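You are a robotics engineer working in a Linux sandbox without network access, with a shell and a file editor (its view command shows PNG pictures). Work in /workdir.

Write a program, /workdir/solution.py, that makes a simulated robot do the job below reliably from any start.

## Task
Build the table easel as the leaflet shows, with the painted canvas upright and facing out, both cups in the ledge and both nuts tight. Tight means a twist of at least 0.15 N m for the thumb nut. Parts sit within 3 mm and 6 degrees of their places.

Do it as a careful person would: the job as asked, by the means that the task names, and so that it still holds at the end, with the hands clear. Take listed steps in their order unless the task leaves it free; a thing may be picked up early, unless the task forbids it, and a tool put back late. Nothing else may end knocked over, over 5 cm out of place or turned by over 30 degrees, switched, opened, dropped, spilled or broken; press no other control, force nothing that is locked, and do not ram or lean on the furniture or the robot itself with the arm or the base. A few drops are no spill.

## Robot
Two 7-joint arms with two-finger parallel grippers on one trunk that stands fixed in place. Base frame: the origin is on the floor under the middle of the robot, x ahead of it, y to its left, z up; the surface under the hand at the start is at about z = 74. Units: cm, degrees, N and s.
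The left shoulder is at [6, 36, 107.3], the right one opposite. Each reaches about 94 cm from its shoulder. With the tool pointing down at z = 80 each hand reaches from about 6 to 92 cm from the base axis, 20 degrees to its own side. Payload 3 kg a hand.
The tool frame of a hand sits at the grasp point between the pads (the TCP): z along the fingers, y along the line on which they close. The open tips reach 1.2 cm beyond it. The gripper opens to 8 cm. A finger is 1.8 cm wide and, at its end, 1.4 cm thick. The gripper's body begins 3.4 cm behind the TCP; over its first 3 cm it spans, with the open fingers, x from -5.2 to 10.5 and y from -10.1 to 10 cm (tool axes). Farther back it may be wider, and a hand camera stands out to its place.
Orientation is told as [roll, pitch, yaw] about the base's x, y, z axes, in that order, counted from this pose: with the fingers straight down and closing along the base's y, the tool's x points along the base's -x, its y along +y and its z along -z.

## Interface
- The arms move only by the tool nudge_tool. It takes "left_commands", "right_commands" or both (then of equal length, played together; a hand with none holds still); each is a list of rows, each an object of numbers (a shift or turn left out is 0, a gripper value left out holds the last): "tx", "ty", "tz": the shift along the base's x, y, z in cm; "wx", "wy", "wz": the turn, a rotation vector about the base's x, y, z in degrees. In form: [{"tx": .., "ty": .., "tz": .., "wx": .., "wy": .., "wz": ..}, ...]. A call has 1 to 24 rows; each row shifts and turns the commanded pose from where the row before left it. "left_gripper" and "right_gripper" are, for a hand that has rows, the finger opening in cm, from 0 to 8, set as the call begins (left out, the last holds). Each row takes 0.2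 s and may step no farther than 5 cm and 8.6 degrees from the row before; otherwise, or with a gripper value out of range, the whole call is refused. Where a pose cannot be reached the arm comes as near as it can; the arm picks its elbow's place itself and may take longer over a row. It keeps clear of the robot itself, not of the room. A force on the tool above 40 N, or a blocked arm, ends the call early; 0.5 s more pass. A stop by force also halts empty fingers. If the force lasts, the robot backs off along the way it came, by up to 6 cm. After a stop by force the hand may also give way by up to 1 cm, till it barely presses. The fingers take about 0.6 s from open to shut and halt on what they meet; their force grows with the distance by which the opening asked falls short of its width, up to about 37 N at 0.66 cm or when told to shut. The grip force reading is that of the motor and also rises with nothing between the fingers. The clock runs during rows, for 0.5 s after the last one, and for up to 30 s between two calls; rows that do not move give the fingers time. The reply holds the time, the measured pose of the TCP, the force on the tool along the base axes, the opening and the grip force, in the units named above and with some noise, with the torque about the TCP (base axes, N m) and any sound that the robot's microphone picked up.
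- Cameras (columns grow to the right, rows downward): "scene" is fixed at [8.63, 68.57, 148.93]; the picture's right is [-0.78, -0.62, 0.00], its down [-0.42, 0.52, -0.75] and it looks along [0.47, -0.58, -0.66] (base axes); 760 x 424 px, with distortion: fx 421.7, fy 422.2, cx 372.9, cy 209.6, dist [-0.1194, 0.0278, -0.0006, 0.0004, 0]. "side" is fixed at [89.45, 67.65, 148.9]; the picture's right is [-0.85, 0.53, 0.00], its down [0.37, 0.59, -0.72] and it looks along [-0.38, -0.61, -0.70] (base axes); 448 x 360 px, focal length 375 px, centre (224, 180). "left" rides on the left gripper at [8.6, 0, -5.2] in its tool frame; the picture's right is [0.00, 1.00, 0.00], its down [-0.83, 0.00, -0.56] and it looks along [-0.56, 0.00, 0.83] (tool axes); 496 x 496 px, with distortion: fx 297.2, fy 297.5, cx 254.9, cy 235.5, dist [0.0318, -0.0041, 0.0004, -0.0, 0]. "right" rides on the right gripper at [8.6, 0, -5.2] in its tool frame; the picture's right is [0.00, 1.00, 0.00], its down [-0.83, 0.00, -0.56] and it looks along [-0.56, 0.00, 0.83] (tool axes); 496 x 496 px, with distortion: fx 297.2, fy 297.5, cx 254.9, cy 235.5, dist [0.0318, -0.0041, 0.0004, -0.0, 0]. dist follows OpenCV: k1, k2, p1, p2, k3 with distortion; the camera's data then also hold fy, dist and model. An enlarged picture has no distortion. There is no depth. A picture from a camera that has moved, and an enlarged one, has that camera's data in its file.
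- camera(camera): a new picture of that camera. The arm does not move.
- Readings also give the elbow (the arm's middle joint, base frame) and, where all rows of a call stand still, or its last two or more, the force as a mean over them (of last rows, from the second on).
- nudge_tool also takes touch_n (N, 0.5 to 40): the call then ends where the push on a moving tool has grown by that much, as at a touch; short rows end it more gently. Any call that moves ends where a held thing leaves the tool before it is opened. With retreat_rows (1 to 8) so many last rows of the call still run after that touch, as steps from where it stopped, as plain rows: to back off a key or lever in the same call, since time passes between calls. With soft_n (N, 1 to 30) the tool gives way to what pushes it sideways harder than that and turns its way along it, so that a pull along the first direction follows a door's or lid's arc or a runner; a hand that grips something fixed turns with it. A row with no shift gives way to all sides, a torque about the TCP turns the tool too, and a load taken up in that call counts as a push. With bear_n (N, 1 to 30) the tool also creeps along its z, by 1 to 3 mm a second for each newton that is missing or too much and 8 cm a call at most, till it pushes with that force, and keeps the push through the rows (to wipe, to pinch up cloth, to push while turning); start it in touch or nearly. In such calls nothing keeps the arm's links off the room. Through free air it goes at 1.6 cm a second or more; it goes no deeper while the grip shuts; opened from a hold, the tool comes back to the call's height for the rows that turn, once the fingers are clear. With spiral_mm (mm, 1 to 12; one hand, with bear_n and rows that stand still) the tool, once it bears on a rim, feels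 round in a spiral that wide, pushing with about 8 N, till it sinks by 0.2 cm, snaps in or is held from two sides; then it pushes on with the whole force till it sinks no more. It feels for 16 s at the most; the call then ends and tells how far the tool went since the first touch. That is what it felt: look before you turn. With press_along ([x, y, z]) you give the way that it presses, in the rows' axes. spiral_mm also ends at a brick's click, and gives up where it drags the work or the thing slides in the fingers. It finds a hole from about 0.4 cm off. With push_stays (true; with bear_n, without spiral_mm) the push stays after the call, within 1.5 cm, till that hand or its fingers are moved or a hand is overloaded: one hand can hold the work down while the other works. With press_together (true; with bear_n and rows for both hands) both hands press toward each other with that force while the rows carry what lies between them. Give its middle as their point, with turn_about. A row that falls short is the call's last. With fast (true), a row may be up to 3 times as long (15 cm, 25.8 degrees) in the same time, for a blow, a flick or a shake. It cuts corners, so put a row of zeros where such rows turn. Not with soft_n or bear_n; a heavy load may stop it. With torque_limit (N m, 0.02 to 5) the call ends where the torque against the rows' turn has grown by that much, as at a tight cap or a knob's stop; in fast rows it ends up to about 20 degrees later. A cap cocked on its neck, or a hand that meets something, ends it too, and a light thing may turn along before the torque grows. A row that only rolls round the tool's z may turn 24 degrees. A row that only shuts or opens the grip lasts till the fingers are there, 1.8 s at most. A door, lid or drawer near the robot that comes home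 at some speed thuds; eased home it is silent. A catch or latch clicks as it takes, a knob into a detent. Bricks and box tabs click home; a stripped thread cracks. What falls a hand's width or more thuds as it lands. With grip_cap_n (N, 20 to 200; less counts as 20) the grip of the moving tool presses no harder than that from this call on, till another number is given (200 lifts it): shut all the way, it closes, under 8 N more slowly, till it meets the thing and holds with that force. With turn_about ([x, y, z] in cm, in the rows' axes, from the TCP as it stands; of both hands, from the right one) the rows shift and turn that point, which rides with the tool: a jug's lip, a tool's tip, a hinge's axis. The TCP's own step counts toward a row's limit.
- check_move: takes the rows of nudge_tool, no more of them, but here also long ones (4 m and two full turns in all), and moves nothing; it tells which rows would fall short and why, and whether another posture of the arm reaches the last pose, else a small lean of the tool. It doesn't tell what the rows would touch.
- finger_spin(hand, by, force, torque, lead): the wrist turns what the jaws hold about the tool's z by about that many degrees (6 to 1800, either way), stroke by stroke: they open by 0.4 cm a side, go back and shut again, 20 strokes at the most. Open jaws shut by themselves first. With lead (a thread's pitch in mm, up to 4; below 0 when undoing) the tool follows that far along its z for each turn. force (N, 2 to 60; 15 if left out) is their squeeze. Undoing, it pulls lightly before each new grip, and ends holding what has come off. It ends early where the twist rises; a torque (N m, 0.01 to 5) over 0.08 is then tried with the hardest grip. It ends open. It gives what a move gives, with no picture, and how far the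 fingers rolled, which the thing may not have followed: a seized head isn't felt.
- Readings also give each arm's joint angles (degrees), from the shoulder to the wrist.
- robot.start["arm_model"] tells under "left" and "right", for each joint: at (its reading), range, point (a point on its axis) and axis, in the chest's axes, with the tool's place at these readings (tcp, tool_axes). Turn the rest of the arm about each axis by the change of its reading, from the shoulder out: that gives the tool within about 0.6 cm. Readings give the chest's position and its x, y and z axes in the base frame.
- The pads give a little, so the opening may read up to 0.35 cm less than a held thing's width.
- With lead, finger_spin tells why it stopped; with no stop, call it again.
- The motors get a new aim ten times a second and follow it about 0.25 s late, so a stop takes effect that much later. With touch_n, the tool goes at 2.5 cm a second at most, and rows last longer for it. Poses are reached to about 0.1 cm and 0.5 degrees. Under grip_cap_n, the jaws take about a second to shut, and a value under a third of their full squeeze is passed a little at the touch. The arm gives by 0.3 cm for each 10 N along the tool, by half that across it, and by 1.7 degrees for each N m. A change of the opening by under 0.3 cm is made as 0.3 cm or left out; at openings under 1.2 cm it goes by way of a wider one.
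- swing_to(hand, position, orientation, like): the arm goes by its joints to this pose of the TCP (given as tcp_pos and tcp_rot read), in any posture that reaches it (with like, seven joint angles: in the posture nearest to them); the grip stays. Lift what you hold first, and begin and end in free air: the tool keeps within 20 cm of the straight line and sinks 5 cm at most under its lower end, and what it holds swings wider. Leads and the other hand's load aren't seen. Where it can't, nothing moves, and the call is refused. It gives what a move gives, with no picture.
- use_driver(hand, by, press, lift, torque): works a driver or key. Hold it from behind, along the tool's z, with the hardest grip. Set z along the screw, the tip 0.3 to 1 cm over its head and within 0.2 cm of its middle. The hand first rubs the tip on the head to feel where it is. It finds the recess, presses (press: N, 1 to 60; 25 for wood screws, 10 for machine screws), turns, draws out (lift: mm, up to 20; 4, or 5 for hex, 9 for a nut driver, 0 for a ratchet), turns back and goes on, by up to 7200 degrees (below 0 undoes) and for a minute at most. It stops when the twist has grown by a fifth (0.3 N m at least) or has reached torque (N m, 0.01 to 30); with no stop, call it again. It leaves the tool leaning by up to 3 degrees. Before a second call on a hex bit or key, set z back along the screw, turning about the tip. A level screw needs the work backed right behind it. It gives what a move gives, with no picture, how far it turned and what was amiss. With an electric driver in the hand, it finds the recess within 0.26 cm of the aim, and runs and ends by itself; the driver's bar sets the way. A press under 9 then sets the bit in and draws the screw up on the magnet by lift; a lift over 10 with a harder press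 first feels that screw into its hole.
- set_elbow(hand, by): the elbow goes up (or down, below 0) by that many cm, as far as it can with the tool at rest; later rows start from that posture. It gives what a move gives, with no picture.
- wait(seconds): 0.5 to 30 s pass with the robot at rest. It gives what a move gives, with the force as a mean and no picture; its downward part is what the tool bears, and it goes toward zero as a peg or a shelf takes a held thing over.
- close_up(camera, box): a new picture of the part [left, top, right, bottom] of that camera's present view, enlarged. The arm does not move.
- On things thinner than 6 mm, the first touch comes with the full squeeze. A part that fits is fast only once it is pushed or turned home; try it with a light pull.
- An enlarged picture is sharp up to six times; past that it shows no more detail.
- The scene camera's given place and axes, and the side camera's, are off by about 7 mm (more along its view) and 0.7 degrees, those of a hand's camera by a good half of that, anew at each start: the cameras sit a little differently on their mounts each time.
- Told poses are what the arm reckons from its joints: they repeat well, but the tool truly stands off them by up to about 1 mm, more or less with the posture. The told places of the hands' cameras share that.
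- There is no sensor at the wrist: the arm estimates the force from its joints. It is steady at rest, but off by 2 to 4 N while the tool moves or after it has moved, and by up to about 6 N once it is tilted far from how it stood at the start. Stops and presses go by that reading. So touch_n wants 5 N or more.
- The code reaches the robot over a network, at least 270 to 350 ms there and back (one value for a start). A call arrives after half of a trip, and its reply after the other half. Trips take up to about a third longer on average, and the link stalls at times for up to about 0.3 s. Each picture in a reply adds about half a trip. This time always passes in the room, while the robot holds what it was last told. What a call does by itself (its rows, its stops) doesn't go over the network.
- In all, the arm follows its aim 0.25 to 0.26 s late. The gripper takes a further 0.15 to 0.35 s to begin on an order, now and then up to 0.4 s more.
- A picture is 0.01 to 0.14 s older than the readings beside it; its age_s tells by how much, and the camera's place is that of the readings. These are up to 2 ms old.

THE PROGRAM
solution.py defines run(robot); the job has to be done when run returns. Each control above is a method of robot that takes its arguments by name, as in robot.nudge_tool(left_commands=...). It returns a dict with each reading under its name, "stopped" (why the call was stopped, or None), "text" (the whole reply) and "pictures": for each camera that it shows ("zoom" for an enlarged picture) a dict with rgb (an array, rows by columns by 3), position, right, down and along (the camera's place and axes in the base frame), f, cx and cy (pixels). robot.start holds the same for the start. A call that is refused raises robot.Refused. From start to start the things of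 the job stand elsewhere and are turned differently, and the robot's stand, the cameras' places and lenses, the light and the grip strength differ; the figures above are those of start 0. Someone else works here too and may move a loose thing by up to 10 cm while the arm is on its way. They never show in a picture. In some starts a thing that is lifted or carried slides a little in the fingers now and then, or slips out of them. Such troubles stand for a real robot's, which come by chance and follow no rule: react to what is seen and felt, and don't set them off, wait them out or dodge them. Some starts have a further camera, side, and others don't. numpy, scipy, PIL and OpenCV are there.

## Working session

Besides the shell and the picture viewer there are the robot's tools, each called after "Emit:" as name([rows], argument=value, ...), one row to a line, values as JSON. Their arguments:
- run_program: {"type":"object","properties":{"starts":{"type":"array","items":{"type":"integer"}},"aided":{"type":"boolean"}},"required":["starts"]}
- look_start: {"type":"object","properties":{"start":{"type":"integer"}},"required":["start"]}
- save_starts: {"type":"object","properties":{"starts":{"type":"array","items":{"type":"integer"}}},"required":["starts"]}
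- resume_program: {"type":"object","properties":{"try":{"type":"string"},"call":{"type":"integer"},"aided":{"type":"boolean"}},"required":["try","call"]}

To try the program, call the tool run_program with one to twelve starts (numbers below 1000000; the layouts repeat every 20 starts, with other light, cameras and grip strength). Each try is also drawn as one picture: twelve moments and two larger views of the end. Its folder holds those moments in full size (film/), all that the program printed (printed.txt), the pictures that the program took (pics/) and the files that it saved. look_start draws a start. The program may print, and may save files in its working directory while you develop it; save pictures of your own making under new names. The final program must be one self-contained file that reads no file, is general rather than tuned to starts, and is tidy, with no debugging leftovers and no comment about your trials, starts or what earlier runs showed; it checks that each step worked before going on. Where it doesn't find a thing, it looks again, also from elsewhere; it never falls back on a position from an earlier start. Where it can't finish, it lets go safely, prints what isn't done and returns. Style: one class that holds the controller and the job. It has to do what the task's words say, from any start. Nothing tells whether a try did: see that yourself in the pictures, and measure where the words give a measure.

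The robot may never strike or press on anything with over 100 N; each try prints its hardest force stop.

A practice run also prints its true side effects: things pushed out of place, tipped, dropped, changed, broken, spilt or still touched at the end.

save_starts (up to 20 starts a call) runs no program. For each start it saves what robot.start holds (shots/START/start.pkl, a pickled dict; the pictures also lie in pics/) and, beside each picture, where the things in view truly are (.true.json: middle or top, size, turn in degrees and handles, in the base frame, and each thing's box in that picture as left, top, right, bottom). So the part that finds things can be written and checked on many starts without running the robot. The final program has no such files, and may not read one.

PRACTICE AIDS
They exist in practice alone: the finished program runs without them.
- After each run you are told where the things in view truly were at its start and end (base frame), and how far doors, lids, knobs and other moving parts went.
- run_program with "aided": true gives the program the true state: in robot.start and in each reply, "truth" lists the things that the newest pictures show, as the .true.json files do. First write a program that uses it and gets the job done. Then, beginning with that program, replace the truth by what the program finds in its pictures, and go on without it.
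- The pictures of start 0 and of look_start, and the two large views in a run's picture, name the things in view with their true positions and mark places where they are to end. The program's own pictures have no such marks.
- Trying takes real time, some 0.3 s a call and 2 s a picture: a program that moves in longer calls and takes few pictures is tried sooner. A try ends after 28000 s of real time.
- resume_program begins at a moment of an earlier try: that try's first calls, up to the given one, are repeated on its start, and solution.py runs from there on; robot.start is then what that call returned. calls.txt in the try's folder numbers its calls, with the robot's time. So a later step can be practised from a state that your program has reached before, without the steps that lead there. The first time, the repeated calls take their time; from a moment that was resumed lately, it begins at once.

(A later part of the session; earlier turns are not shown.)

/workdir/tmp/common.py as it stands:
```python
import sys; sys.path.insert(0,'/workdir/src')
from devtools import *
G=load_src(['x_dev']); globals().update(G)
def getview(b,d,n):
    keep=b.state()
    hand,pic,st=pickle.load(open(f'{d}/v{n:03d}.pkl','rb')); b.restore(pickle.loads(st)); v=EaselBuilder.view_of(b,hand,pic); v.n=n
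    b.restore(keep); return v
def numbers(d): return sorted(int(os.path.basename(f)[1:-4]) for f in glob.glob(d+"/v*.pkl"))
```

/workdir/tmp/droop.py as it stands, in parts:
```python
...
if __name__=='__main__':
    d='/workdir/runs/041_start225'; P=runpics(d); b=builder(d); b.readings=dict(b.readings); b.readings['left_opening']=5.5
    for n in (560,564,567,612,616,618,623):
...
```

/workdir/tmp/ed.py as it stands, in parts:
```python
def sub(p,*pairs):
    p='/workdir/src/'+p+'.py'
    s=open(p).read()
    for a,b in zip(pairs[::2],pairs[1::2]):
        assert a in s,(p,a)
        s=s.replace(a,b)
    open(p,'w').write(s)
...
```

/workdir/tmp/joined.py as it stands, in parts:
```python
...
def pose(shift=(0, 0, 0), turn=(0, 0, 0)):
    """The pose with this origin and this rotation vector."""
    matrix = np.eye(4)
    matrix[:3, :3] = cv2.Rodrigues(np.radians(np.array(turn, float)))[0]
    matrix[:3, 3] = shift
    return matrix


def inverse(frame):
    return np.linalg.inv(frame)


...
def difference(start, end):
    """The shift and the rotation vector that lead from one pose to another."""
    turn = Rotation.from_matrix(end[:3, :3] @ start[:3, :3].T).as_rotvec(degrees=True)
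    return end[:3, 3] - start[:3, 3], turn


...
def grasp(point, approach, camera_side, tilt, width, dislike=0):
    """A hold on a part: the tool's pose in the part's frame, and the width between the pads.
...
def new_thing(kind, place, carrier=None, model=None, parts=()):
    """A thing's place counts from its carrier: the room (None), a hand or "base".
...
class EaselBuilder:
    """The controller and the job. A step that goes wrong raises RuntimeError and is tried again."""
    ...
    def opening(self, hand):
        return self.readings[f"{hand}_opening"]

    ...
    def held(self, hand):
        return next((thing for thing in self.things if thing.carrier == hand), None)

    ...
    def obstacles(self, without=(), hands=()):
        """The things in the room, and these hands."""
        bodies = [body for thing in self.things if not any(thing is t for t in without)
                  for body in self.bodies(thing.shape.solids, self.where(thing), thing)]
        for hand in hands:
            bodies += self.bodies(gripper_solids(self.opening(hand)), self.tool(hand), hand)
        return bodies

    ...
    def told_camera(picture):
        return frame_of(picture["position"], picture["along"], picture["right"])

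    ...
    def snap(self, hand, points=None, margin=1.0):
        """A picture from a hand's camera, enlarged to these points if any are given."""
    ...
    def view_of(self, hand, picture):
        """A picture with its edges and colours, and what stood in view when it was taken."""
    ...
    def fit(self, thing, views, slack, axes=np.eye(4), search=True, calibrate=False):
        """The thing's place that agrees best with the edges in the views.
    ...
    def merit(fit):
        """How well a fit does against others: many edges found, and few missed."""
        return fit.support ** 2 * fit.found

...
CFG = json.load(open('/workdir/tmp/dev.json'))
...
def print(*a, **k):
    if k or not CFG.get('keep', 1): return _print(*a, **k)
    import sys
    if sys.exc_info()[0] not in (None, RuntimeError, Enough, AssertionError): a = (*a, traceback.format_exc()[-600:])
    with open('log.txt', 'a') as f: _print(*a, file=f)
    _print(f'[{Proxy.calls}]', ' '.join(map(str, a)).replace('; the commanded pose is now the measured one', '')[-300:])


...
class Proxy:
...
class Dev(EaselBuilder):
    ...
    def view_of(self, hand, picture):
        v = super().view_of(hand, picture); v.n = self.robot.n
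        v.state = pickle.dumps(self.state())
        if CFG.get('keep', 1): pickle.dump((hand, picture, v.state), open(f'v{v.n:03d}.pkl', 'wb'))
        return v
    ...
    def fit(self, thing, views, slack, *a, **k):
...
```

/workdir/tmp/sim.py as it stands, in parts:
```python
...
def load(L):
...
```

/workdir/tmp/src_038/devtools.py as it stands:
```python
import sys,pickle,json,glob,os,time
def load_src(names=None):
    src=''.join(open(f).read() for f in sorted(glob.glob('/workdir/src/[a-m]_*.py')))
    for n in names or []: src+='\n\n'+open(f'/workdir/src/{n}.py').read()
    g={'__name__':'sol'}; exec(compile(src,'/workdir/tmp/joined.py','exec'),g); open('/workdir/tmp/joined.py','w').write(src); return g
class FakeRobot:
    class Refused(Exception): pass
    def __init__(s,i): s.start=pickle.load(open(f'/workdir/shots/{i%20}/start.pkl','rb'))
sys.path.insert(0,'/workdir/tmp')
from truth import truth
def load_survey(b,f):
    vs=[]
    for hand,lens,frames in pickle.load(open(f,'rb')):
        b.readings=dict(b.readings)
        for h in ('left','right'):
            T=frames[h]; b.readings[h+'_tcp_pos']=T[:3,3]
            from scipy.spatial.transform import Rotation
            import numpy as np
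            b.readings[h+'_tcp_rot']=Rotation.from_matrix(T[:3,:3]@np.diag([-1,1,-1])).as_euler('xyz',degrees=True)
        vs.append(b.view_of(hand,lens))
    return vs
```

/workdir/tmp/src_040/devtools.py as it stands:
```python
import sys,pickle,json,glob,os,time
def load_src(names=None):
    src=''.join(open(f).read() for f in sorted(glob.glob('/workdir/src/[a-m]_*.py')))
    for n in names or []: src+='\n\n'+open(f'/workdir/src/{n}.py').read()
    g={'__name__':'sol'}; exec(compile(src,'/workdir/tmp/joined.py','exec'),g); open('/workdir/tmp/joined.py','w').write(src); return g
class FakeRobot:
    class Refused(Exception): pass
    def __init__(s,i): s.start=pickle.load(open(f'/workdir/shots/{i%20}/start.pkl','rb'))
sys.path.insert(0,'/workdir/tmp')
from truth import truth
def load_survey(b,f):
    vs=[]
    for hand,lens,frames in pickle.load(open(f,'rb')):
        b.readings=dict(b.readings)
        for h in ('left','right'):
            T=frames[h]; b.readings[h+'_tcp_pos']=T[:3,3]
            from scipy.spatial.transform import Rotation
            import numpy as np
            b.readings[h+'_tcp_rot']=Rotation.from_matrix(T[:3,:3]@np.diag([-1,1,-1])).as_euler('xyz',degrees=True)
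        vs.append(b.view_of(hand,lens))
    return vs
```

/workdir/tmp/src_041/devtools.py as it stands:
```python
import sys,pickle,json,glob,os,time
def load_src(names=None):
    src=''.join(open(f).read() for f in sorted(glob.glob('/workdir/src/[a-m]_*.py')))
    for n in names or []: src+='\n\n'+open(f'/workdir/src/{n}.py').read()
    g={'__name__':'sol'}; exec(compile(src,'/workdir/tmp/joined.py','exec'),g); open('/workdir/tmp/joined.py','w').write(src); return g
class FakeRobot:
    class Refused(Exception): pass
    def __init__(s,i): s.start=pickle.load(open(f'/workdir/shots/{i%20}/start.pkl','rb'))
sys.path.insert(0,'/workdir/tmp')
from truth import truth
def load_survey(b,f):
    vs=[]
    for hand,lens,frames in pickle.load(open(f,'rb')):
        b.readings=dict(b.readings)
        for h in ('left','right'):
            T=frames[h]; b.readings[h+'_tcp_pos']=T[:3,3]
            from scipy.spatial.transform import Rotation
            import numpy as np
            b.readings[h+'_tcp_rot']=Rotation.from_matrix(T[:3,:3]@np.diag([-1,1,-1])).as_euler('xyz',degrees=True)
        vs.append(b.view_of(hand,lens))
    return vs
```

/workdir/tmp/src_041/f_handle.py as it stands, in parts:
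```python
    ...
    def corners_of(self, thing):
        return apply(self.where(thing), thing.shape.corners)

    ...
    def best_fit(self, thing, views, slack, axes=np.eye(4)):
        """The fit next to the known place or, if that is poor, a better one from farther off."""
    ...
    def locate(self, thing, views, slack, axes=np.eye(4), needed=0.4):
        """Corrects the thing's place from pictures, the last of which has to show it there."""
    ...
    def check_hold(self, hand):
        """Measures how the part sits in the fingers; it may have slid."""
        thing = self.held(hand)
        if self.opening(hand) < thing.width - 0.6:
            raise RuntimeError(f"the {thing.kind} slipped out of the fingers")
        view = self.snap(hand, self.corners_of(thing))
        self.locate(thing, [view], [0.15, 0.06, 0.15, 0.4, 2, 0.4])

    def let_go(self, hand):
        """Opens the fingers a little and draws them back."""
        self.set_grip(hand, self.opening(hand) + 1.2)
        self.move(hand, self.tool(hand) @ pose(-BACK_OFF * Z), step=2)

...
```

```bash
cd /workdir && cat src/c_vision.py src/d_search.py
```

```text
    # ------------------------------------------------------------ pictures

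    @staticmethod
    def told_camera(picture):
        return frame_of(picture["position"], picture["along"], picture["right"])

    @staticmethod
    def white_balance(rgb):
        """Gains that give the green table top the same colour in any light."""
        red, green, blue = np.moveaxis(rgb + 1.0, 2, 0)
        table = rgb[(green * green > 1.16 * red * blue) & (green > 1.03 * red)]
        return TABLE_COLOUR / np.median(table, axis=0) if len(table) > 2000 else np.ones(3)

    def camera(self, view):
        """The camera's pose for a view, corrected for how it sits on the hand."""
        return view.told @ self.mount_error[view.hand]

    @staticmethod
    def project(lens, local):
        """Pixels of points that are given in the camera's frame."""
        slopes = local[..., :2] / np.maximum(local[..., 2:], 0.5)
        return slopes * lens["f"] + [lens["cx"], lens["cy"]]

    def snap(self, hand, points=None, margin=1.0):
        """A picture from a hand's camera, enlarged to these points if any are given."""
        lens = self.lens[hand]
        size = np.array(lens["rgb"].shape[1::-1])
        low, high = np.zeros(2), size
        if points is not None:
            camera = self.tool(hand) @ self.mount[hand] @ self.mount_error[hand]
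            local = apply(inverse(camera), points)
            pixels = np.clip(self.project(lens, local), 0, size)
            side = np.ptp(pixels, axis=0).max() + 2 * margin * lens["f"] / np.median(length(local))
            side = np.clip(side, size.min() / 5, size.min())
            low = np.clip((pixels.min(0) + pixels.max(0) - side) / 2, 0, size - side)
            high = low + side
        box = [int(value) for value in (*low, *high)]
        view = self.view_of(hand, self.robot.close_up(camera=hand, box=box)["pictures"]["zoom"])
        self.bias[hand] = self.bias[hand] @ inverse(self.tool(hand)) @ view.frames[hand]
        return view

    def view_of(self, hand, picture):
        """A picture with its edges and colours, and what stood in view when it was taken."""
        rgb = cv2.GaussianBlur(np.float32(picture["rgb"] * self.gains[hand]), (0, 0), 0.9)
        red, green, blue = np.moveaxis(rgb + 1, 2, 0)
        channels = np.dstack([rgb.mean(2), 0.8 * (red - blue), 0.8 * (green - (red + blue) / 2)])
        told = self.told_camera(picture)
        frames = {carrier: self.tool(carrier) for carrier in HANDS}
        frames[hand] = told @ inverse(self.mount[hand])
        view = Record(
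            hand=hand, lens=picture, told=told, frames=frames, brightness=channels[..., 0],
            slopes=[cv2.Sobel(channels, -1, dx, 1 - dx, scale=1 / 8) for dx in (1, 0)],
            warmth=np.log(red / blue), greenness=np.log(green * green / (red * blue)) / 2,
            hands=self.bodies(gripper_solids(self.opening(hand))[:-1], frames[hand])
            + self.bodies(gripper_solids(self.opening(OTHER[hand])), frames[OTHER[hand]]))
        view.green = (view.greenness > 0.09) & (green > 1.04 * red)
        view.warm = (view.warmth > 0.32) & (red > 1.02 * green)
        return view

    def blockers(self, view, without=()):
        """What may hide something in this view."""
        bodies = list(view.hands)
        for thing in self.things:
            if not any(thing is other for other in (self.board, *without)):
                place = self.frame(thing.carrier, view) @ thing.place
                bodies += self.bodies(thing.shape.solids, place)
        return bodies

    @staticmethod
    def hidden(points, eye, bodies, margin):
        """Which points have a body, grown by the margin, between them and the eye."""
        result = np.zeros(len(points), bool)
        rays = eye - points
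        for body in bodies:
            share = np.clip(((body.middle - points) * rays).sum(1) / (rays * rays).sum(1), 0, 1)
            near = length(points + rays * share[:, None] - body.middle) < body.radius + 0.5
            if near.any():
                rate = rays[near] @ body.planes[:, :3].T + 1e-9
                cross = (margin - points[near] @ body.planes[:, :3].T - body.planes[:, 3]) / rate
                result[near] |= (np.where(rate < 0, cross, 0).max(1).clip(0)
                                 < np.where(rate > 0, cross, 1).min(1).clip(None, 1))
        return result

    # ------------------------------------------------------------ fitting a model to pictures

    def edge_points(self, model, place, view, camera, blockers):
        """The model's edge points that show in a view, and how each moves across its edge."""
        eye = camera[:3, 3]
        facing = (model.normals * unit(apply(inverse(place), eye) - model.points)[:, None]).sum(2)
        outline = (facing.max(1) > 0) & (facing.min(1) <= 0)
        crease = model.sharp & (facing.min(1) > 0) & (facing.max(1) > 0.15)
        keep = np.flatnonzero(outline | crease)
        points = apply(place, model.points[keep])
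        local = apply(inverse(camera), points)
        pixels = self.project(view.lens, local)
        ahead = apply(inverse(camera) @ place, model.points[keep] + 0.01 * model.along[keep])
        along = (self.project(view.lens, ahead) - pixels) * local[:, 2:] / view.lens["f"] / 0.01
        seen = ((pixels > 4) & (pixels < np.array(view.warm.shape[::-1]) - 5)).all(1)
        seen &= (local[:, 2] > 2) & (length(along) > 0.25)
        seen &= ~self.hidden(points, eye, self.bodies(model.solids, place), -0.02)
        seen[seen] = ~self.hidden(points[seen], eye, blockers, 0.1)
        across, local = unit(along[seen])[:, ::-1] * [1, -1], local[seen]
        rate = np.column_stack([across, -(across * local[:, :2]).sum(1) / local[:, 2]])
        edge = model.edge[keep[seen]]
        return Record(points=points[seen], pixels=pixels[seen], across=across,
                      rate=rate * view.lens["f"] / local[:, 2:] @ camera[:3, :3].T,
                      scale=view.lens["f"] / local[:, 2],
                      weight=np.minimum(1, 4 / np.bincount(edge)[edge]) ** 0.5)

    @staticmethod
    def edge_profiles(view, marks, reach, colour):
        """How strong an edge the picture has at each pixel step across the model's edges."""
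        across = marks.across[:, None]
        along = across[..., ::-1] * [1, -1]
        spots = marks.pixels[:, None] + np.arange(-reach, reach + 1)[:, None] * across

        def sample(image, offset):
            return cv2.remap(image, (spots + offset).astype(np.float32), None, cv2.INTER_LINEAR)

        dx, dy = (sum(sample(s, k * along) for k in (-2, 0, 2)) / 3 for s in view.slopes)
        strength = length(dx * across[..., :1] + dy * across[..., 1:])
        strength -= 1.2 * length(dx * along[..., :1] + dy * along[..., 1:])
        if colour == "warm":
            warm = view.warm.astype(np.float32)
            strength *= np.maximum(sample(warm, 3 * across), sample(warm, -3 * across))
        return strength.clip(0)

    @staticmethod
    def motion_rates(marks, frame):
        """Pixels that each edge point moves per cm and per degree along a frame's axes."""
        spin = np.radians(np.cross(marks.points - frame[:3, 3], marks.rate))
        return np.hstack([marks.rate @ frame[:3, :3], spin @ frame[:3, :3]])

    def best_alignment(self, profiles, rates, weights, middle):
        """The change, in standard deviations, that puts most edge points on edges."""
        reach = profiles.shape[1] // 2
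        response = profiles / (profiles + 4)
        rows = np.arange(len(profiles))[:, None]
        mean, spread = np.zeros(len(middle)), np.eye(len(middle))
        for width in np.geomspace(max(reach / 8, 1.5), 1, 6):
            wide = ndimage.maximum_filter1d(response, 2 * int(width) + 1, axis=1)
            wide = ndimage.gaussian_filter1d(wide, width, axis=1) + response / 3
            wide = wide * weights[:, None]
            trials = self.random.multivariate_normal(mean, spread, 700, method="cholesky")
            trials[0], trials[1] = mean, 0
            columns = np.clip(np.rint(rates @ trials.T).astype(int) + reach, 0, 2 * reach)
            scores = wide[rows, columns].sum(0) / weights.sum()
            best = trials[np.argsort(0.003 * ((trials - middle) ** 2).sum(1) - scores)[:25]]
            mean, spread = best[:8].mean(0), 1.3 * np.cov(best.T) + 0.04 * spread
        return best[0]

    @staticmethod
    def nearest_edges(profiles):
        """Offset and strength of the edge that lies nearest the middle of each profile."""
        steps = np.arange(1, profiles.shape[1] - 1) - profiles.shape[1] // 2
        before, here, after = profiles[:, :-2], profiles[:, 1:-1], profiles[:, 2:]
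        merit = np.where((here >= before) & (here > after), here, 0) * np.exp(-steps ** 2 / 8)
        pick = (np.arange(len(profiles)), merit.argmax(1))
        bend = np.minimum(before[pick] - 2 * here[pick] + after[pick], -1e-6)
        offset = steps[pick[1]] + np.clip((before[pick] - after[pick]) / bend / 2, -1, 1)
        return offset, here[pick] * (merit[pick] > 0)

    def fit(self, thing, views, slack, axes=np.eye(4), search=True, calibrate=False):
        """The thing's place that agrees best with the edges in the views.

        slack: how far off it may be, in cm and degrees along the axes. With calibrate, the
        camera's mount is fitted too. Each view but the last may wobble a little, as the arm's
        error changes with its posture. The result's support is the share of the edges found.
        """
        model, pivot = thing.shape, axes
        if thing.carrier not in HANDS:
            pivot = placed_at(axes, apply(thing.place, model.middle))
        blockers = [self.blockers(view, (thing, *thing.parts)) for view in views]
        slack = np.r_[slack, [0.4] * 6 * calibrate, [0] * 3, [0.05] * 3 * (len(views) - 1)]
        state, searches = np.zeros(len(slack)), 2 * search
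        for step in range(searches + 5):
            change = state * slack
            place = pivot @ pose(change[:3], change[3:6]) @ inverse(pivot) @ thing.place
            remount = pose(change[6:9], change[9:12]) if calibrate else np.eye(4)
            marks, rates = [], []
            for number, view in enumerate(views):
                wobble = slice(len(slack) - 3 * number - 3, len(slack) - 3 * number)
                camera = shifted(self.camera(view) @ remount, change[wobble])
                frame = self.frame(thing.carrier, view)
                marks.append(self.edge_points(model, frame @ place, view, camera, blockers[number]))
                rate = np.zeros((len(marks[-1].points), len(slack)))
                rate[:, :6] = self.motion_rates(marks[-1], frame @ pivot)
                if calibrate:
                    rate[:, 6:12] = -self.motion_rates(marks[-1], camera)
                rate[:, wobble] = -marks[-1].rate
                rates.append(rate * slack)
            rates = np.concatenate(rates)
            if len(rates) < 8:
                return Record(place=thing.place, support=0, supports=[0] * len(views), found=0,
                              expected=0)
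            narrow = 0.3 ** step
            reach = int(np.clip(2.5 * narrow * np.median(length(rates)), 6, 90))
            profiles = np.concatenate([
                self.edge_profiles(view, mark, reach if step < searches else 5, model.colour)
                for view, mark in zip(views, marks) if len(mark.points)])
            weights = np.concatenate([mark.weight for mark in marks])
            if step < searches:
                free = 12 if calibrate else 6
                middle = -state[:free] / narrow * (step == 0)
                state[:free] += narrow * self.best_alignment(
                    profiles, narrow * rates[:, :free], weights, middle)
                continue
            offsets, strengths = self.nearest_edges(profiles)
            tolerance = 0.6 + 0.008 * np.concatenate([mark.scale for mark in marks])
            trust = weights * strengths / (strengths + 5) / (0.6 * tolerance) ** 2
            update = np.zeros(len(state))
            for _ in range(4):
                misses = (offsets - rates @ update) / tolerance
                heavy = rates.T * (trust / (1 + misses ** 2) ** 1.5)
                normal = heavy @ rates + np.eye(len(state))
                update = np.linalg.solve(normal, heavy @ offsets - state)
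            state += update
        found = weights * (np.abs(misses) < 1.3) * np.minimum(1, strengths / 2.5)
        cuts = np.cumsum([len(mark.points) for mark in marks])[:-1]
        return Record(place=place, remount=remount, found=found.sum(), expected=weights.sum(),
                      support=found.sum() / weights.sum(),
                      supports=[part.sum() / max(whole.sum(), 4) for part, whole in
                                zip(np.split(found, cuts), np.split(weights, cuts))])

    @staticmethod
    def merit(fit):
        """How well a fit does against others: many edges found, and few missed."""
        return fit.support ** 2 * fit.found

    # ------------------------------------------------------------ searching for a dropped part

    def views_round(self, points, distance):
        """Slanting pictures of these points from all sides."""
        views = []
        for hand in HANDS:
            self.park(OTHER[hand])
            for yaw in (30, 90, 150):
                with contextlib.suppress(RuntimeError):
                    views.append(self.look_at(hand, points, distance, -SIDE[hand] * yaw, -4))
        return views

    def unexplained(self, kind, view):
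        """A layer: 1 at this kind's colour, -2 at other colours, 0 where something known is."""
        coloured = np.uint8(self.whiteness(view) if kind == "canvas" else view.warm)
        coloured = cv2.morphologyEx(coloured, cv2.MORPH_CLOSE, np.ones((7, 7)))
        return np.nan_to_num(self.masked(view, 3.0 * coloured - 2))

    def lumps(self, kind, views, frame, ranges):
        """The largest unknown bodies of this kind's colour that rest on something, as points."""
        grid = apply(frame, np.moveaxis(np.mgrid[ranges], 0, 3))
        flat = grid.reshape(-1, grid.shape[2], 3)
        layers = np.nan_to_num([self.look_up(view, self.unexplained(kind, view), flat)
                                for view in views])
        votes = ((layers > 0).sum(0) * (layers >= 0).all(0)).reshape(grid.shape[:3])
        labels, _ = ndimage.label(votes > 1)
        weights = np.bincount(labels.ravel(), (votes.ravel() - 1).clip(0) ** 2)
        lumps = [grid[(labels == label) & (votes > 1)] for label in np.argsort(-weights)[:8]]
        bodies = self.obstacles()
        return [lump for lump in lumps if len(lump) > 20 and self.clearance(lump, bodies) < 1][:3]

    def outline_poses(self, kind, views, lump):
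        """Poses in which the part's outline best covers what is unexplained in the views."""
        model, random = SHAPES[kind], self.random
        faces = model.solids[0].faces - model.middle
        normals = np.cross(faces[:, 1] - faces[:, 0], faces[:, 2] - faces[:, 0])
        pick = random.choice(len(faces), 250, p=length(normals) / length(normals).sum())
        points = (random.dirichlet((1, 1, 1), 250)[..., None] * faces[pick]).sum(1)
        layers = [cv2.GaussianBlur(self.unexplained(kind, view), (0, 0), 2) for view in views]
        middles, turns = random.choice(lump, 1200), Rotation.random(1200, random).as_matrix()
        scores = np.full(1200, -np.inf)
        for width in np.geomspace(1, 0.05, 70):
            moved = middles + random.normal(0, 1.5 * width, middles.shape)
            nudges = Rotation.from_rotvec(random.normal(0, width / 3, middles.shape))
            turned = nudges.as_matrix() @ turns
            cloud, values = points @ turned.transpose(0, 2, 1) + moved[:, None], 0
            for view, layer in zip(views, layers):
                sight = unit(view.told[:3, 3] - lump.mean(0))
                facing = np.abs(sight @ turned @ unit(normals[pick]).T)
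                values += (np.nan_to_num(self.look_up(view, layer, cloud)) * facing).mean(1)
            better = values > scores
            middles[better], turns[better] = moved[better], turned[better]
            scores[better] = values[better]
        return [frame_of(middles[k], turns[k, :, 2], turns[k, :, 0]) @ pose(-model.middle)
                for k in np.argsort(-scores) if scores[k] > scores.max() / 2]

    def identify(self, kind, views, lump):
        """Adds a part of this kind if one, in any pose, fits the lump."""
        model, centre, places = SHAPES[kind], pose(SHAPES[kind].middle), []
        for place in self.outline_poses(kind, views, lump):
            twins = [place @ pose(turn=turn * Z) for turn in model.turns]
            place = max(twins, key=lambda twin: max(twin[2, :3] @ up for up in model.rests))
            gaps = (difference(place @ centre, other @ centre) for other in places)
            if len(places) < 70 and all(length(s) + length(t) / 15 > 1.7 for s, t in gaps):
                places.append(place)
        for slack, keep in ((0.4, 6), (0.2, 2), (0.1, 1)):
            fits = [self.fit(new_thing(kind, place), views, [slack] * 3 + [15 * slack] * 3)
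                    for place in places]
            fits = sorted(fits, key=self.merit, reverse=True)[:keep]
            places = [fit.place for fit in fits]
        if fits and fits[0].support > 0.45 and self.is_vacant(model, places[0]):
            self.add_thing(kind, places[0])

    def search(self, survey):
        """Searches the easel, then the table, for missing parts that may lie anyhow."""
        for kind, on_easel in itertools.product(WOODEN_KINDS, (True, False)):
            if not self.missing(kind):
                continue
            if on_easel:
                views = self.views_round(apply(self.base.place, WORK_SPACE.corners), 36)
                lumps = self.lumps(kind, views, self.base.place, ROUND_EASEL)
            else:
                lumps = self.lumps(kind, survey, self.board.place, ROUND_BOARD)
            for lump in lumps:
                if self.missing(kind):
                    self.identify(kind, self.views_round(lump, 28), lump)
```

```bash
cd /workdir && for r in 037_start167 039_start195 039_start183 039_start191 035_start156 040_start207; do echo $r $(grep "== 7" runs/$r/log.txt) $(grep -A3 "== 7" runs/$r/log.txt | grep take | head -1); done; ls runs | tail -30; cat tmp/droop2.py; cat tmp/log.sh
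```

```text
037_start167 [540] == 7 cpu 186 [541] take ledge left at [66.2 55.4 76.6] z [ 0.16 -0.39 -0.91] x [-0.34 0.84 -0.42]
039_start195 [550] == 7 cpu 188 [550] take ledge left at [65.7 32.5 76.6] z [-0. 0. -1.] x [-0.23 0.97 0. ]
039_start183 [617] == 7 cpu 208 [617] take ledge left at [54.2 43.5 76.6] z [-0.01 -0.42 -0.91] x [ 0.02 0.91 -0.42]
039_start191 [563] == 7 cpu 190 [563] take ledge left at [55.3 57.9 76.6] z [-0. -0.42 -0.91] x [ 0.01 0.91 -0.42]
035_start156 [676] == 7 cpu 174 [676] take ledge left at [70.3 36.4 76.1] z [-0.24 0.39 -0.89] x [ 0.27 -0.85 -0.45]
040_start207 [456] == 7 cpu 123 [457] take ledge left at [66.1 55.5 76.6] z [ 0.16 -0.39 -0.91] x [-0.34 0.84 -0.42]
039_start191
039_start192
039_start193
039_start194
039_start195
040_start203
040_start204
040_start205
040_start206
040_start207
040_start208
040_start209
040_start210
040_start211
040_start212
040_start213
040_start214
041_start220
041_start221
041_start222
041_start223
041_start224
041_start225
041_start226
041_start235
041_start236
041_start237
041_start238
041_start239
042_start205
from common import *
for d in sorted(glob.glob('/workdir/runs/0[34]*')):
    ns=numbers(d)
    if not ns or not os.path.exists(d+'/state_7.pkl'): continue
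    a=pickle.load(open(d+'/state_7.pkl','rb'))[0]['n']
    z=pickle.load(open(d+'/state_8.pkl','rb'))[0]['n'] if os.path.exists(d+'/state_8.pkl') else 9999
    out=[];F=[]
    for n in ns:
        if a<n<=z:
            st=pickle.loads(pickle.load(open(f'{d}/v{n:03d}.pkl','rb'))[2])
            for t in st['things']:
                if t['kind']=='ledge' and t['carrier'] in HANDS:
                    g=inverse(t['place'])
                    if abs(g[0,3])>9:
                        h=SHAPES['ledge'].grasps[int(g[0,3]>0)]
                        out.append('%.1f'%difference(inverse(h.frame),t['place'])[1][1]); F.append(st['readings'][t['carrier']+'_finger_force']); H=t['carrier']
    print(d[-12:],H,'F %.1f'%np.median(F) if F else '',' '.join(out),file=sys.stdout)
#!/bin/bash
# log.sh RUN [grep pattern]
f=$(ls -d /workdir/runs/$1* | tail -1)/log.txt
sed 's/stopped in row.*as the tool got/TOUCH/; s/  */ /g; s/\[ /[/g' $f | grep -E "${2:-.}" | cut -c1-${3:-220}
```

```bash
cd /workdir && cat tmp/common.py tmp/pics.py tmp/views.py; cat runs/041_start225/printed.txt; ls runs/041_start225/pics | wc -l; grep -n "stopped\|force" runs/041_start225/calls.txt | head; sed -n 1,5p runs/041_start225/calls.txt | cut -c1-200
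```

```text
import sys; sys.path.insert(0,'/workdir/src')
from devtools import *
G=load_src(['x_dev']); globals().update(G)
def getview(b,d,n):
    keep=b.state()
    hand,pic,st=pickle.load(open(f'{d}/v{n:03d}.pkl','rb')); b.restore(pickle.loads(st)); v=EaselBuilder.view_of(b,hand,pic); v.n=n
    b.restore(keep); return v
def numbers(d): return sorted(int(os.path.basename(f)[1:-4]) for f in glob.glob(d+"/v*.pkl"))
# pics.py RUN cols first last : montage of the run's own pictures taken between two calls
import sys,glob,cv2,numpy as np
d=sorted(glob.glob(f'/workdir/runs/{sys.argv[1]}*'))[-1]; cols=int(sys.argv[2]); ims=[]; S=min(560,1680//cols)
calls=[int(l.split()[0]) for l in open(d+'/calls.txt') if 'close_up' in l]
files=sorted(glob.glob(d+'/pics/*_zoom.png'),key=lambda f:int(f.split('/')[-1].split('_')[0]))
assert len(calls)==len(files)
for n,f in zip(calls,files):
    if int(sys.argv[3])<=n<=int(sys.argv[4]):
        im=cv2.imread(f)
        im=cv2.resize(np.ascontiguousarray(im[::-1,::-1]),(S,S),interpolation=cv2.INTER_AREA); cv2.putText(im,str(n),(3,14),0,.5,(0,0,255)); ims.append(im)
while len(ims)%cols: ims.append(ims[0]*0)
cv2.imwrite('/workdir/tmp/a.png',np.vstack([np.hstack(ims[i:i+cols]) for i in range(0,len(ims),cols)]))
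# views.py RUN cols n1 n2 ... : montage of views (overlay if there is one)
import sys,glob,pickle,os,cv2,numpy as np
d=sorted(glob.glob(f'/workdir/runs/{sys.argv[1]}*'))[-1]; cols=int(sys.argv[2]); ims=[]; S=min(560,1680//cols)
for n in sys.argv[3:]:
    f=f'{d}/o{int(n):03d}.png'
    im=cv2.imread(f) if os.path.exists(f) else pickle.load(open(f'{d}/v{int(n):03d}.pkl','rb'))[1]['rgb'][:,:,::-1]
    im=cv2.resize(np.ascontiguousarray(im[::-1,::-1]),(S,S),interpolation=cv2.INTER_AREA); cv2.putText(im,n,(3,14),0,.5,(0,0,255)); ims.append(im)
while len(ims)%cols: ims.append(ims[0]*0)
cv2.imwrite('/workdir/tmp/a.png',np.vstack([np.hstack(ims[i:i+cols]) for i in range(0,len(ims),cols)]))
Trouble: the left hand did not arrive (stopped in row 4 (left hand): the held thing left the tool; the commanded pose is now the measured one).
Trouble: the ledge is not where it was expected.
Trouble: the ledge is not where it was expected.
Trouble: the left hand did not arrive (stopped in row 5 (left hand): the force on the tool passed its limit at 40 N (the readings are from after the stop); the commanded pose is now the measured one).
Trouble: the ledge is not where it was expected.
Trouble: the ledge is not where it was expected.
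Trouble: the ledge lies another way round.
Trouble: there is no way to take the ledge.
Not done: fit the ledge, fit the canvas, fit the rail, fit the nut, fit the nut, fit the cup, fit the cup
438
1 0.4 s check_move
2 4.6 s nudge_tool
3 4.9 s check_move
4 7.4 s nudge_tool
5 7.7 s close_up
```

```bash
cd /workdir && grep -n "close_up" runs/041_start225/calls.txt | awk '{print $1}' | cut -d: -f1 | awk '$1>540 && $1<700' | tr '\n' ' '; sed -n '560,600p' runs/041_start225/calls.txt | cut -c1-120; ls runs/041_start225/pics | sed -n 1,6p; cat src/devtools.py
```

```text
543 553 555 560 564 567 581 584 587 593 596 599 605 607 612 616 618 623 634 637 640 646 649 652 658 660 665 669 671 684 687 690 696 699 560 1177.0 s close_up
561 1177.8 s check_move
562 1183.9 s nudge_tool
563 1185.6 s nudge_tool
564 1186.1 s close_up
565 1188.0 s swing_to
566 1189.5 s nudge_tool
567 1189.9 s close_up
568 1198.6 s check_move
569 1204.3 s nudge_tool
570 1206.8 s nudge_tool
571 1208.7 s nudge_tool
572 1211.0 s nudge_tool
573 1213.2 s nudge_tool
574 1213.7 s check_move
575 1219.3 s nudge_tool
576 1222.8 s nudge_tool
577 1224.8 s swing_to
578 1226.4 s swing_to
579 1226.9 s check_move
580 1229.3 s nudge_tool
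581 1229.7 s close_up
582 1230.3 s check_move
583 1233.0 s nudge_tool
584 1233.3 s close_up
585 1234.0 s check_move
586 1237.2 s nudge_tool
587 1237.6 s close_up
588 1238.2 s check_move
589 1241.8 s nudge_tool
590 1243.7 s swing_to
591 1244.1 s check_move
592 1248.3 s nudge_tool
593 1248.7 s close_up
594 1249.3 s check_move
595 1252.0 s nudge_tool
596 1252.3 s close_up
597 1252.9 s check_move
598 1255.8 s nudge_tool
599 1256.2 s close_up
600 1266.5 s check_move
000_left.json
000_left.png
000_right.json
000_right.png
000_scene.json
000_scene.png
import sys,pickle,json,glob,os,time
def load_src(names=None):
    src=''.join(open(f).read() for f in sorted(glob.glob('/workdir/src/[a-m]_*.py')))
    for n in names or []: src+='\n\n'+open(f'/workdir/src/{n}.py').read()
    g={'__name__':'sol'}; exec(compile(src,'/workdir/tmp/joined.py','exec'),g); open('/workdir/tmp/joined.py','w').write(src); return g
class FakeRobot:
    class Refused(Exception): pass
    def __init__(s,i): s.start=pickle.load(open(f'/workdir/shots/{i%20}/start.pkl','rb'))
sys.path.insert(0,'/workdir/tmp')
from truth import truth
def load_survey(b,f):
    vs=[]
    for hand,lens,frames in pickle.load(open(f,'rb')):
        b.readings=dict(b.readings)
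        for h in ('left','right'):
            T=frames[h]; b.readings[h+'_tcp_pos']=T[:3,3]
            from scipy.spatial.transform import Rotation
            import numpy as np
            b.readings[h+'_tcp_rot']=Rotation.from_matrix(T[:3,:3]@np.diag([-1,1,-1])).as_euler('xyz',degrees=True)
        vs.append(b.view_of(hand,lens))
    return vs
```

```bash
cd /workdir/tmp && export OMP_NUM_THREADS=1 && python3 pics.py 041_start225 4 530 570 && sed -n '536,567p' ../runs/041_start225/calls.txt | cut -c1-150
```

```text
536 1132.4 s nudge_tool
537 1134.9 s nudge_tool
538 1136.7 s nudge_tool
539 1137.1 s close_up
540 1137.7 s check_move
541 1143.3 s nudge_tool
542 1144.6 s nudge_tool
543 1145.0 s close_up
544 1145.7 s check_move
545 1147.1 s nudge_tool
546 1149.6 s nudge_tool
547 1152.0 s nudge_tool
548 1154.3 s nudge_tool
549 1156.0 s swing_to
550 1156.4 s check_move
551 1162.1 s nudge_tool
552 1164.8 s nudge_tool
553 1165.1 s close_up
554 1167.4 s nudge_tool
555 1167.8 s close_up
556 1170.3 s nudge_tool
557 1172.3 s nudge_tool
558 1174.8 s nudge_tool
559 1176.6 s nudge_tool
560 1177.0 s close_up
561 1177.8 s check_move
562 1183.9 s nudge_tool
563 1185.6 s nudge_tool
564 1186.1 s close_up
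565 1188.0 s swing_to
566 1189.5 s nudge_tool
567 1189.9 s close_up
```

View /workdir/tmp/a.png

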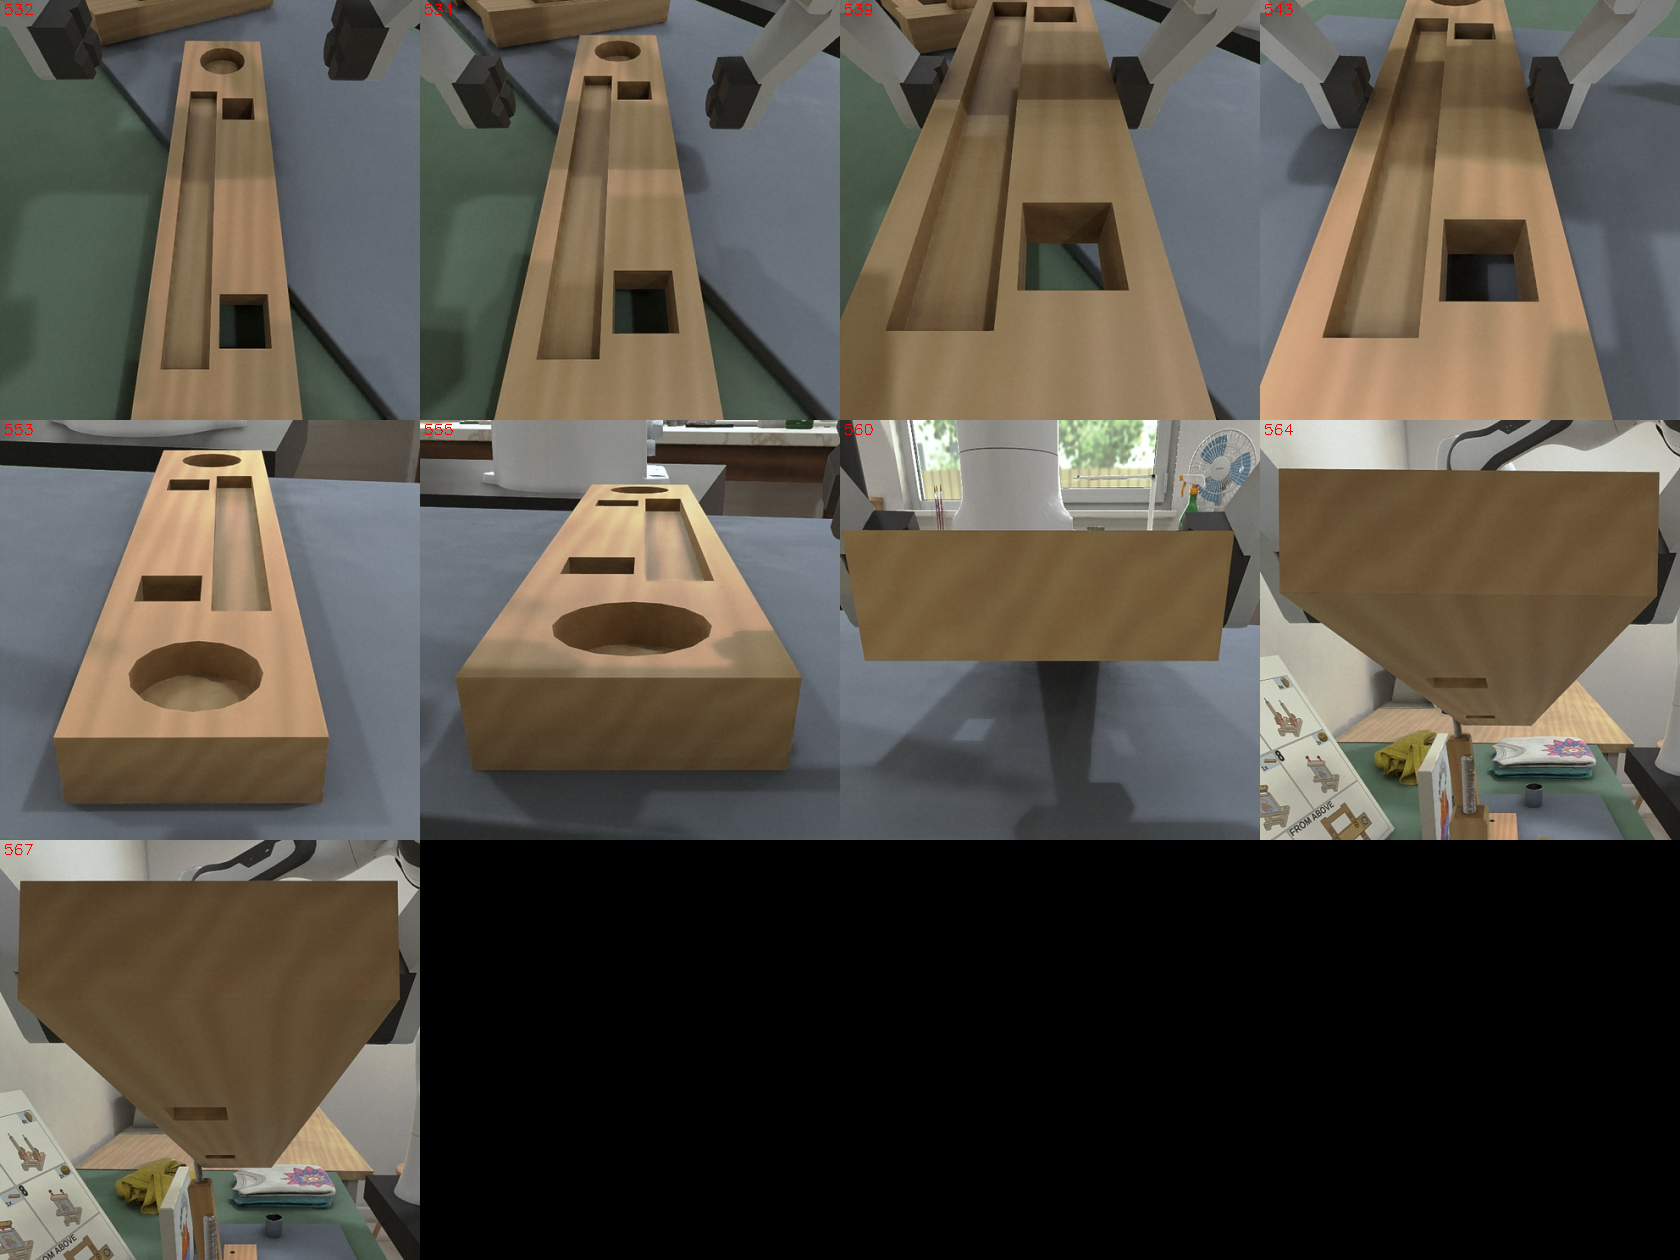

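```bash
cd /workdir/tmp && cat ed.py && cat > e.py <<'EOF'
from ed import *
sub('f_handle.py', '''        view = self.snap(hand, self.corners_of(thing))
        self.locate(thing, [view], [0.3, 0.06, 0.3, 0.4, 4, 0.4], needed=0)
        held_as, bodies = thing.place, self.obstacles([thing])
''', '''        self.find_swung(hand)
        held_as, bodies = thing.place, self.obstacles([thing])
''', '''    def let_go(self, hand):
''', '''    def find_swung(self, hand):
        """Measures how the part sits in the fingers, however far it has swung between the pads."""
        thing, slack = self.held(hand), [0.3, 0.06, 0.3, 0.4, 4, 0.4]
        view = self.snap(hand, self.corners_of(thing), 3)
        best = self.best_fit(thing, [view], slack)
        for angle in range(-60, 61, 10) if best.support < 0.8 else ():
            swung = new_thing(thing.kind, pose(turn=angle * Y) @ thing.place, hand, parts=[thing])
            result = self.fit(swung, [view], slack)
            if result.support > 0.5 and self.merit(result) > 1.1 * self.merit(best):
                best = result
        thing.place = best.place

    def let_go(self, hand):
''')
EOF
python3 e.py
cat > t.py <<'EOF'
from common import *
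d='/workdir/runs/041_start225'
calls=[int(l.split()[0]) for l in open(d+'/calls.txt') if 'close_up' in l]
files=sorted(glob.glob(d+'/pics/*_zoom.png'),key=lambda f:int(f.split('/')[-1].split('_')[0]))
b=Dev(Proxy(FakeRobot(225))); CFG['keep']=0; b.verbose=0
for n in (560,564,567):
    f=files[calls.index(n)]
    pic=json.load(open(f.replace('.png','.json'))); pic['rgb']=cv2.imread(f)[:,:,::-1].copy()
    pic={k:(np.array(v) if isinstance(v,list) else v) for k,v in pic.items()}
    hand='left'
    T=b.told_camera(pic)@inverse(b.mount[hand])
    b.readings=dict(b.readings); b.readings[hand+'_tcp_pos']=T[:3,3]; b.readings[hand+'_tcp_rot']=Rotation.from_matrix(T[:3,:3]@np.diag([-1,1,-1])).as_euler('xyz',degrees=True); b.readings[hand+'_opening']=5.5
    for s in (1,-1):
        hold=grasp((10.6 * s, 0, 1.7), -Z, s * X, -25, 5.6)
        b.things=[new_thing('ledge',inverse(hold.frame),hand)]
        v=EaselBuilder.view_of(b,hand,pic)
        b.snap=lambda *a:v
        t0=time.time(); b.find_swung(hand); th=b.things[0]
        r=b.fit(th,[v],[0.05]*6,search=False)
        print(n,s,difference(inverse(hold.frame),th.place)[1].round(1),(inverse(th.place))[:3,3].round(2),r.support,r.found,time.time()-t0,file=sys.stdout)
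EOF
OMP_NUM_THREADS=1 python3 t.py
```

```text
def sub(p,*pairs):
    p='/workdir/src/'+p+'.py'
    s=open(p).read()
    for a,b in zip(pairs[::2],pairs[1::2]):
        assert a in s,(p,a)
        s=s.replace(a,b)
    open(p,'w').write(s)
def cut(p,start,end,new):
    p='/workdir/src/'+p+'.py'
    s=open(p).read()
    a=s.index(start); b=s.index(end,a) if end else len(s)
    open(p,'w').write(s[:a]+new+s[b:])Traceback (most recent call last):
  File "/workdir/tmp/e.py", line 2, in <module>
    sub('f_handle.py', '''        view = self.snap(hand, self.corners_of(thing))
    ~~~^^^^^^^^^^^^^^^^^^^^^^^^^^^^^^^^^^^^^^^^^^^^^^^^^^^^^^^^^^^^^^^^^^^^^^^^^
            self.locate(thing, [view], [0.3, 0.06, 0.3, 0.4, 4, 0.4], needed=0)
            ^^^^^^^^^^^^^^^^^^^^^^^^^^^^^^^^^^^^^^^^^^^^^^^^^^^^^^^^^^^^^^^^^^^
    ...<16 lines>...
        def let_go(self, hand):
        ^^^^^^^^^^^^^^^^^^^^^^^
    ''')
    ^^^^
  File "/workdir/tmp/ed.py", line 3, in sub
    s=open(p).read()
      ~~~~^^^
FileNotFoundError: [Errno 2] No such file or directory: '/workdir/src/f_handle.py.py'
Traceback (most recent call last):
  File "/workdir/tmp/t.py", line 18, in <module>
    t0=time.time(); b.find_swung(hand); th=b.things[0]
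                    ^^^^^^^^^^^^
AttributeError: 'Dev' object has no attribute 'find_swung'
```

```bash
cd /workdir/tmp && sed -i "s/'f_handle.py'/'f_handle'/" e.py && python3 e.py && OMP_NUM_THREADS=1 python3 t.py
```

```text
560 1 [-0.1 15.4 -0. ] [10.12 -0.01  1.59] 0.7846166781029809 31.35222689410515 0.5525202751159668
560 -1 [0.  9.2 0.1] [-10.12  -0.62   1.24] 1.0 26.94835687162156 0.08929109573364258
564 1 [-0.3 -7.   0.2] [10.4  -0.02  2.28] 0.1343741628612779 16.055075023780756 0.6602861881256104
564 -1 [-0.4 29.   0.1] [-10.23  -0.01   1.53] 0.5699803491766554 31.43835679217353 0.6204419136047363
567 1 [ -0.9 -20.1   0.6] [11.62  0.12  3.52] 0.09146471685604288 16.603292523784084 0.6205992698669434
567 -1 [ -1.1 -16.9  -0.2] [-11.52  -0.09   3.39] 0.09722197280733592 21.785479348320475 0.6260721683502197
```

```bash
cd /workdir/tmp && cat >> t.py <<'EOF'
    th=new_thing('ledge',inverse(hold.frame),hand); b.things=[th]
    for a in range(-60,61,10):
        r=b.fit(new_thing('ledge',pose(turn=a*Y)@th.place,hand,parts=[th]),[v],[0.3,0.2,0.3,1,4,1])
        print('   ',a,difference(inverse(hold.frame),r.place)[1].round(1),inverse(r.place)[:3,3].round(2),'%.2f %.0f'%(r.support,r.found),file=sys.stdout)
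EOF
OMP_NUM_THREADS=1 python3 t.py | tail -30
```

```text
564 1 [  0.8 -14.7   1.4] [12.3   0.25  3.2 ] 0.14018392390414805 26.09364527783299 0.7431323528289795
564 -1 [-0.4 29.   0.1] [-10.23  -0.01   1.53] 0.5699167424301608 31.434848440361797 0.6977143287658691
    -60 [ -0.6 -56.7  -0.3] [-9.92  0.09  1.37] 0.18 18
    -50 [ -0.1 -56.2   0.5] [-10.22   0.03   1.71] 0.17 17
    -40 [ -0.  -46.3   0.6] [-10.28  -0.18   1.91] 0.14 15
    -30 [ -0.  -27.2   0.7] [-10.44   0.11   1.7 ] 0.12 16
    -20 [ -0.  -27.1   0.7] [-10.43   0.11   1.69] 0.13 17
    -10 [ -0.3 -11.6   0.3] [-10.45   0.05   2.2 ] 0.14 19
    0 [-0.4 -5.5  0.3] [-10.23   0.07   2.21] 0.14 16
    10 [-0.5  8.8  0. ] [-10.12  -0.02   2.1 ] 0.36 8
    20 [-0.9 30.2 -0.6] [-10.46  -0.12   1.02] 0.36 22
    30 [-0.4 29.   0.3] [-10.22  -0.62   1.53] 0.98 65
    40 [-0.4 44.6  0.2] [-10.49   0.33   2.16] 0.26 21
    50 [-0.4 49.5  0.5] [-11.26   0.31   1.36] 0.29 25
    60 [-0.2 53.3 -1.6] [-10.11   0.02   1.59] 0.23 18
567 1 [  2.2 -17.3   0.6] [11.37  0.26  3.08] 0.09265304795063158 20.135975555372966 0.7790019512176514
567 -1 [ -0.  -29.2  -0.3] [-11.97  -0.1    2.27] 0.10879786562880663 13.950840384409496 0.7159547805786133
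    -60 [ -0.6 -62.1  -1.2] [-9.77  0.39  1.03] 0.19 14
    -50 [ -0.1 -52.9  -0.4] [-9.99 -0.17  1.73] 0.14 15
    -40 [  0.4 -44.3   1.2] [-9.99  0.03  1.33] 0.14 16
    -30 [  0.1 -32.    0.3] [-10.21   0.06   1.79] 0.11 14
    -20 [ -0.6 -22.4   0.2] [-10.46  -0.1    2.21] 0.08 11
    -10 [  0.2 -12.6   0.2] [-10.17   0.23   2.07] 0.12 16
    0 [-0.9 -2.8  1. ] [-10.21  -0.05   2.41] 0.08 8
    10 [-0.   8.1 -0.3] [-10.84   0.33   1.82] 0.22 5
    20 [-0.8 32.1 -0.7] [-10.38  -0.12   2.04] 0.40 22
    30 [ 0.  33.2 -0. ] [-10.26  -0.62   1.59] 0.91 63
    40 [ 0.  33.2 -0. ] [-10.26  -0.62   1.59] 0.91 63
    50 [ 0.  51.5  0.6] [-10.71   0.26   2.04] 0.30 23
    60 [ 0.  59.4  0. ] [-10.61   0.2    0.98] 0.32 17
```

```bash
cd /workdir && python3 src/build.py x_dev x_run1 && echo '{"verbose":2,"tries":6,"state":"/workdir/runs/037_start167/state_7.pkl","first":7,"last":8}' > tmp/dev.json && cat src/build.py
```

```text
import sys,glob
src=''.join(open(f).read() for f in sorted(glob.glob('/workdir/src/[a-m]_*.py')))
for n in sys.argv[1:]: src+='\n\n'+open(f'/workdir/src/{n}.py').read()
compile(src,'solution.py','exec')
open('/workdir/solution.py','w').write(src)
```

Emit:
resume_program(try="037_start167", call=540)

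```text
start 167: the program ran to its end; ended at 1235 s after 46 calls; force stops 0; side effects: none; picture: runs/043_start167/film.png
truly, at the start (base frame, cm): easel base middle [47.9, 17.4, 76.1], turned -88.0 degrees; front stretcher middle [55.4, 38.7, 75.8], turned -89.0 degrees; upright middle [45.6, 42.0, 75.8], turned -33.0 degrees; corner brace middle [47.7, 2.5, 75.6], turned -105.0 degrees; corner brace middle [47.8, -5.2, 75.6], turned -105.0 degrees; upright middle [50.6, 42.1, 75.8], turned -33.0 degrees; corner brace middle [48.0, -12.9, 75.6], turned -105.0 degrees; corner brace middle [48.2, -20.6, 75.6], turned -105.0 degrees; canvas ledge middle [70.3, 45.7, 75.8], turned -68.0 degrees; painted canvas middle [70.1, -5.1, 82.4], turned -89.0 degrees; clamp rail middle [61.9, -4.7, 75.8], turned -89.0 degrees; dipper cup middle [58.9, -17.0, 76.6], turned -84.0 degrees; dipper cup middle [68.9, -16.2, 76.6], turned 25.0 degrees; thumb nut middle [54.6, 3.1, 75.5], turned 91.0 degrees; thumb nut middle [53.6, -4.9, 75.5], turned -3.0 degrees; folded white t-shirt middle [53.7, -42.0, 77.1], turned -89.0 degrees
truly, at the end (base frame, cm): easel base middle [53.7, 19.8, 76.2], turned -89.0 degrees; front stretcher middle [46.0, 19.7, 77.8], turned 91.0 degrees; upright middle [53.6, 25.8, 88.0], turned -179.0 degrees; corner brace middle [50.5, 25.8, 79.0], turned 91.0 degrees; corner brace middle [56.9, 13.8, 79.0], turned -89.0 degrees; upright middle [53.8, 13.8, 88.0], turned -89.0 degrees; corner brace middle [50.7, 13.8, 79.0], turned 91.0 degrees; corner brace middle [56.8, 25.9, 79.0], turned -89.0 degrees; canvas ledge middle [52.6, 19.8, 82.4], turned -89.0 degrees; painted canvas middle [70.1, -5.1, 82.4], turned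 -89.0 degrees; clamp rail middle [61.9, -4.7, 75.8], turned -89.0 degrees; dipper cup middle [59.0, -17.0, 76.6], turned -84.0 degrees; dipper cup middle [68.9, -16.2, 76.6], turned 25.0 degrees; thumb nut middle [54.4, 0.7, 75.5], turned 90.0 degrees; thumb nut middle [53.6, -4.9, 75.5], turned -3.0 degrees; folded white t-shirt middle [53.7, -42.0, 77.1], turned -89.0 degrees
[586] FINISHED
```

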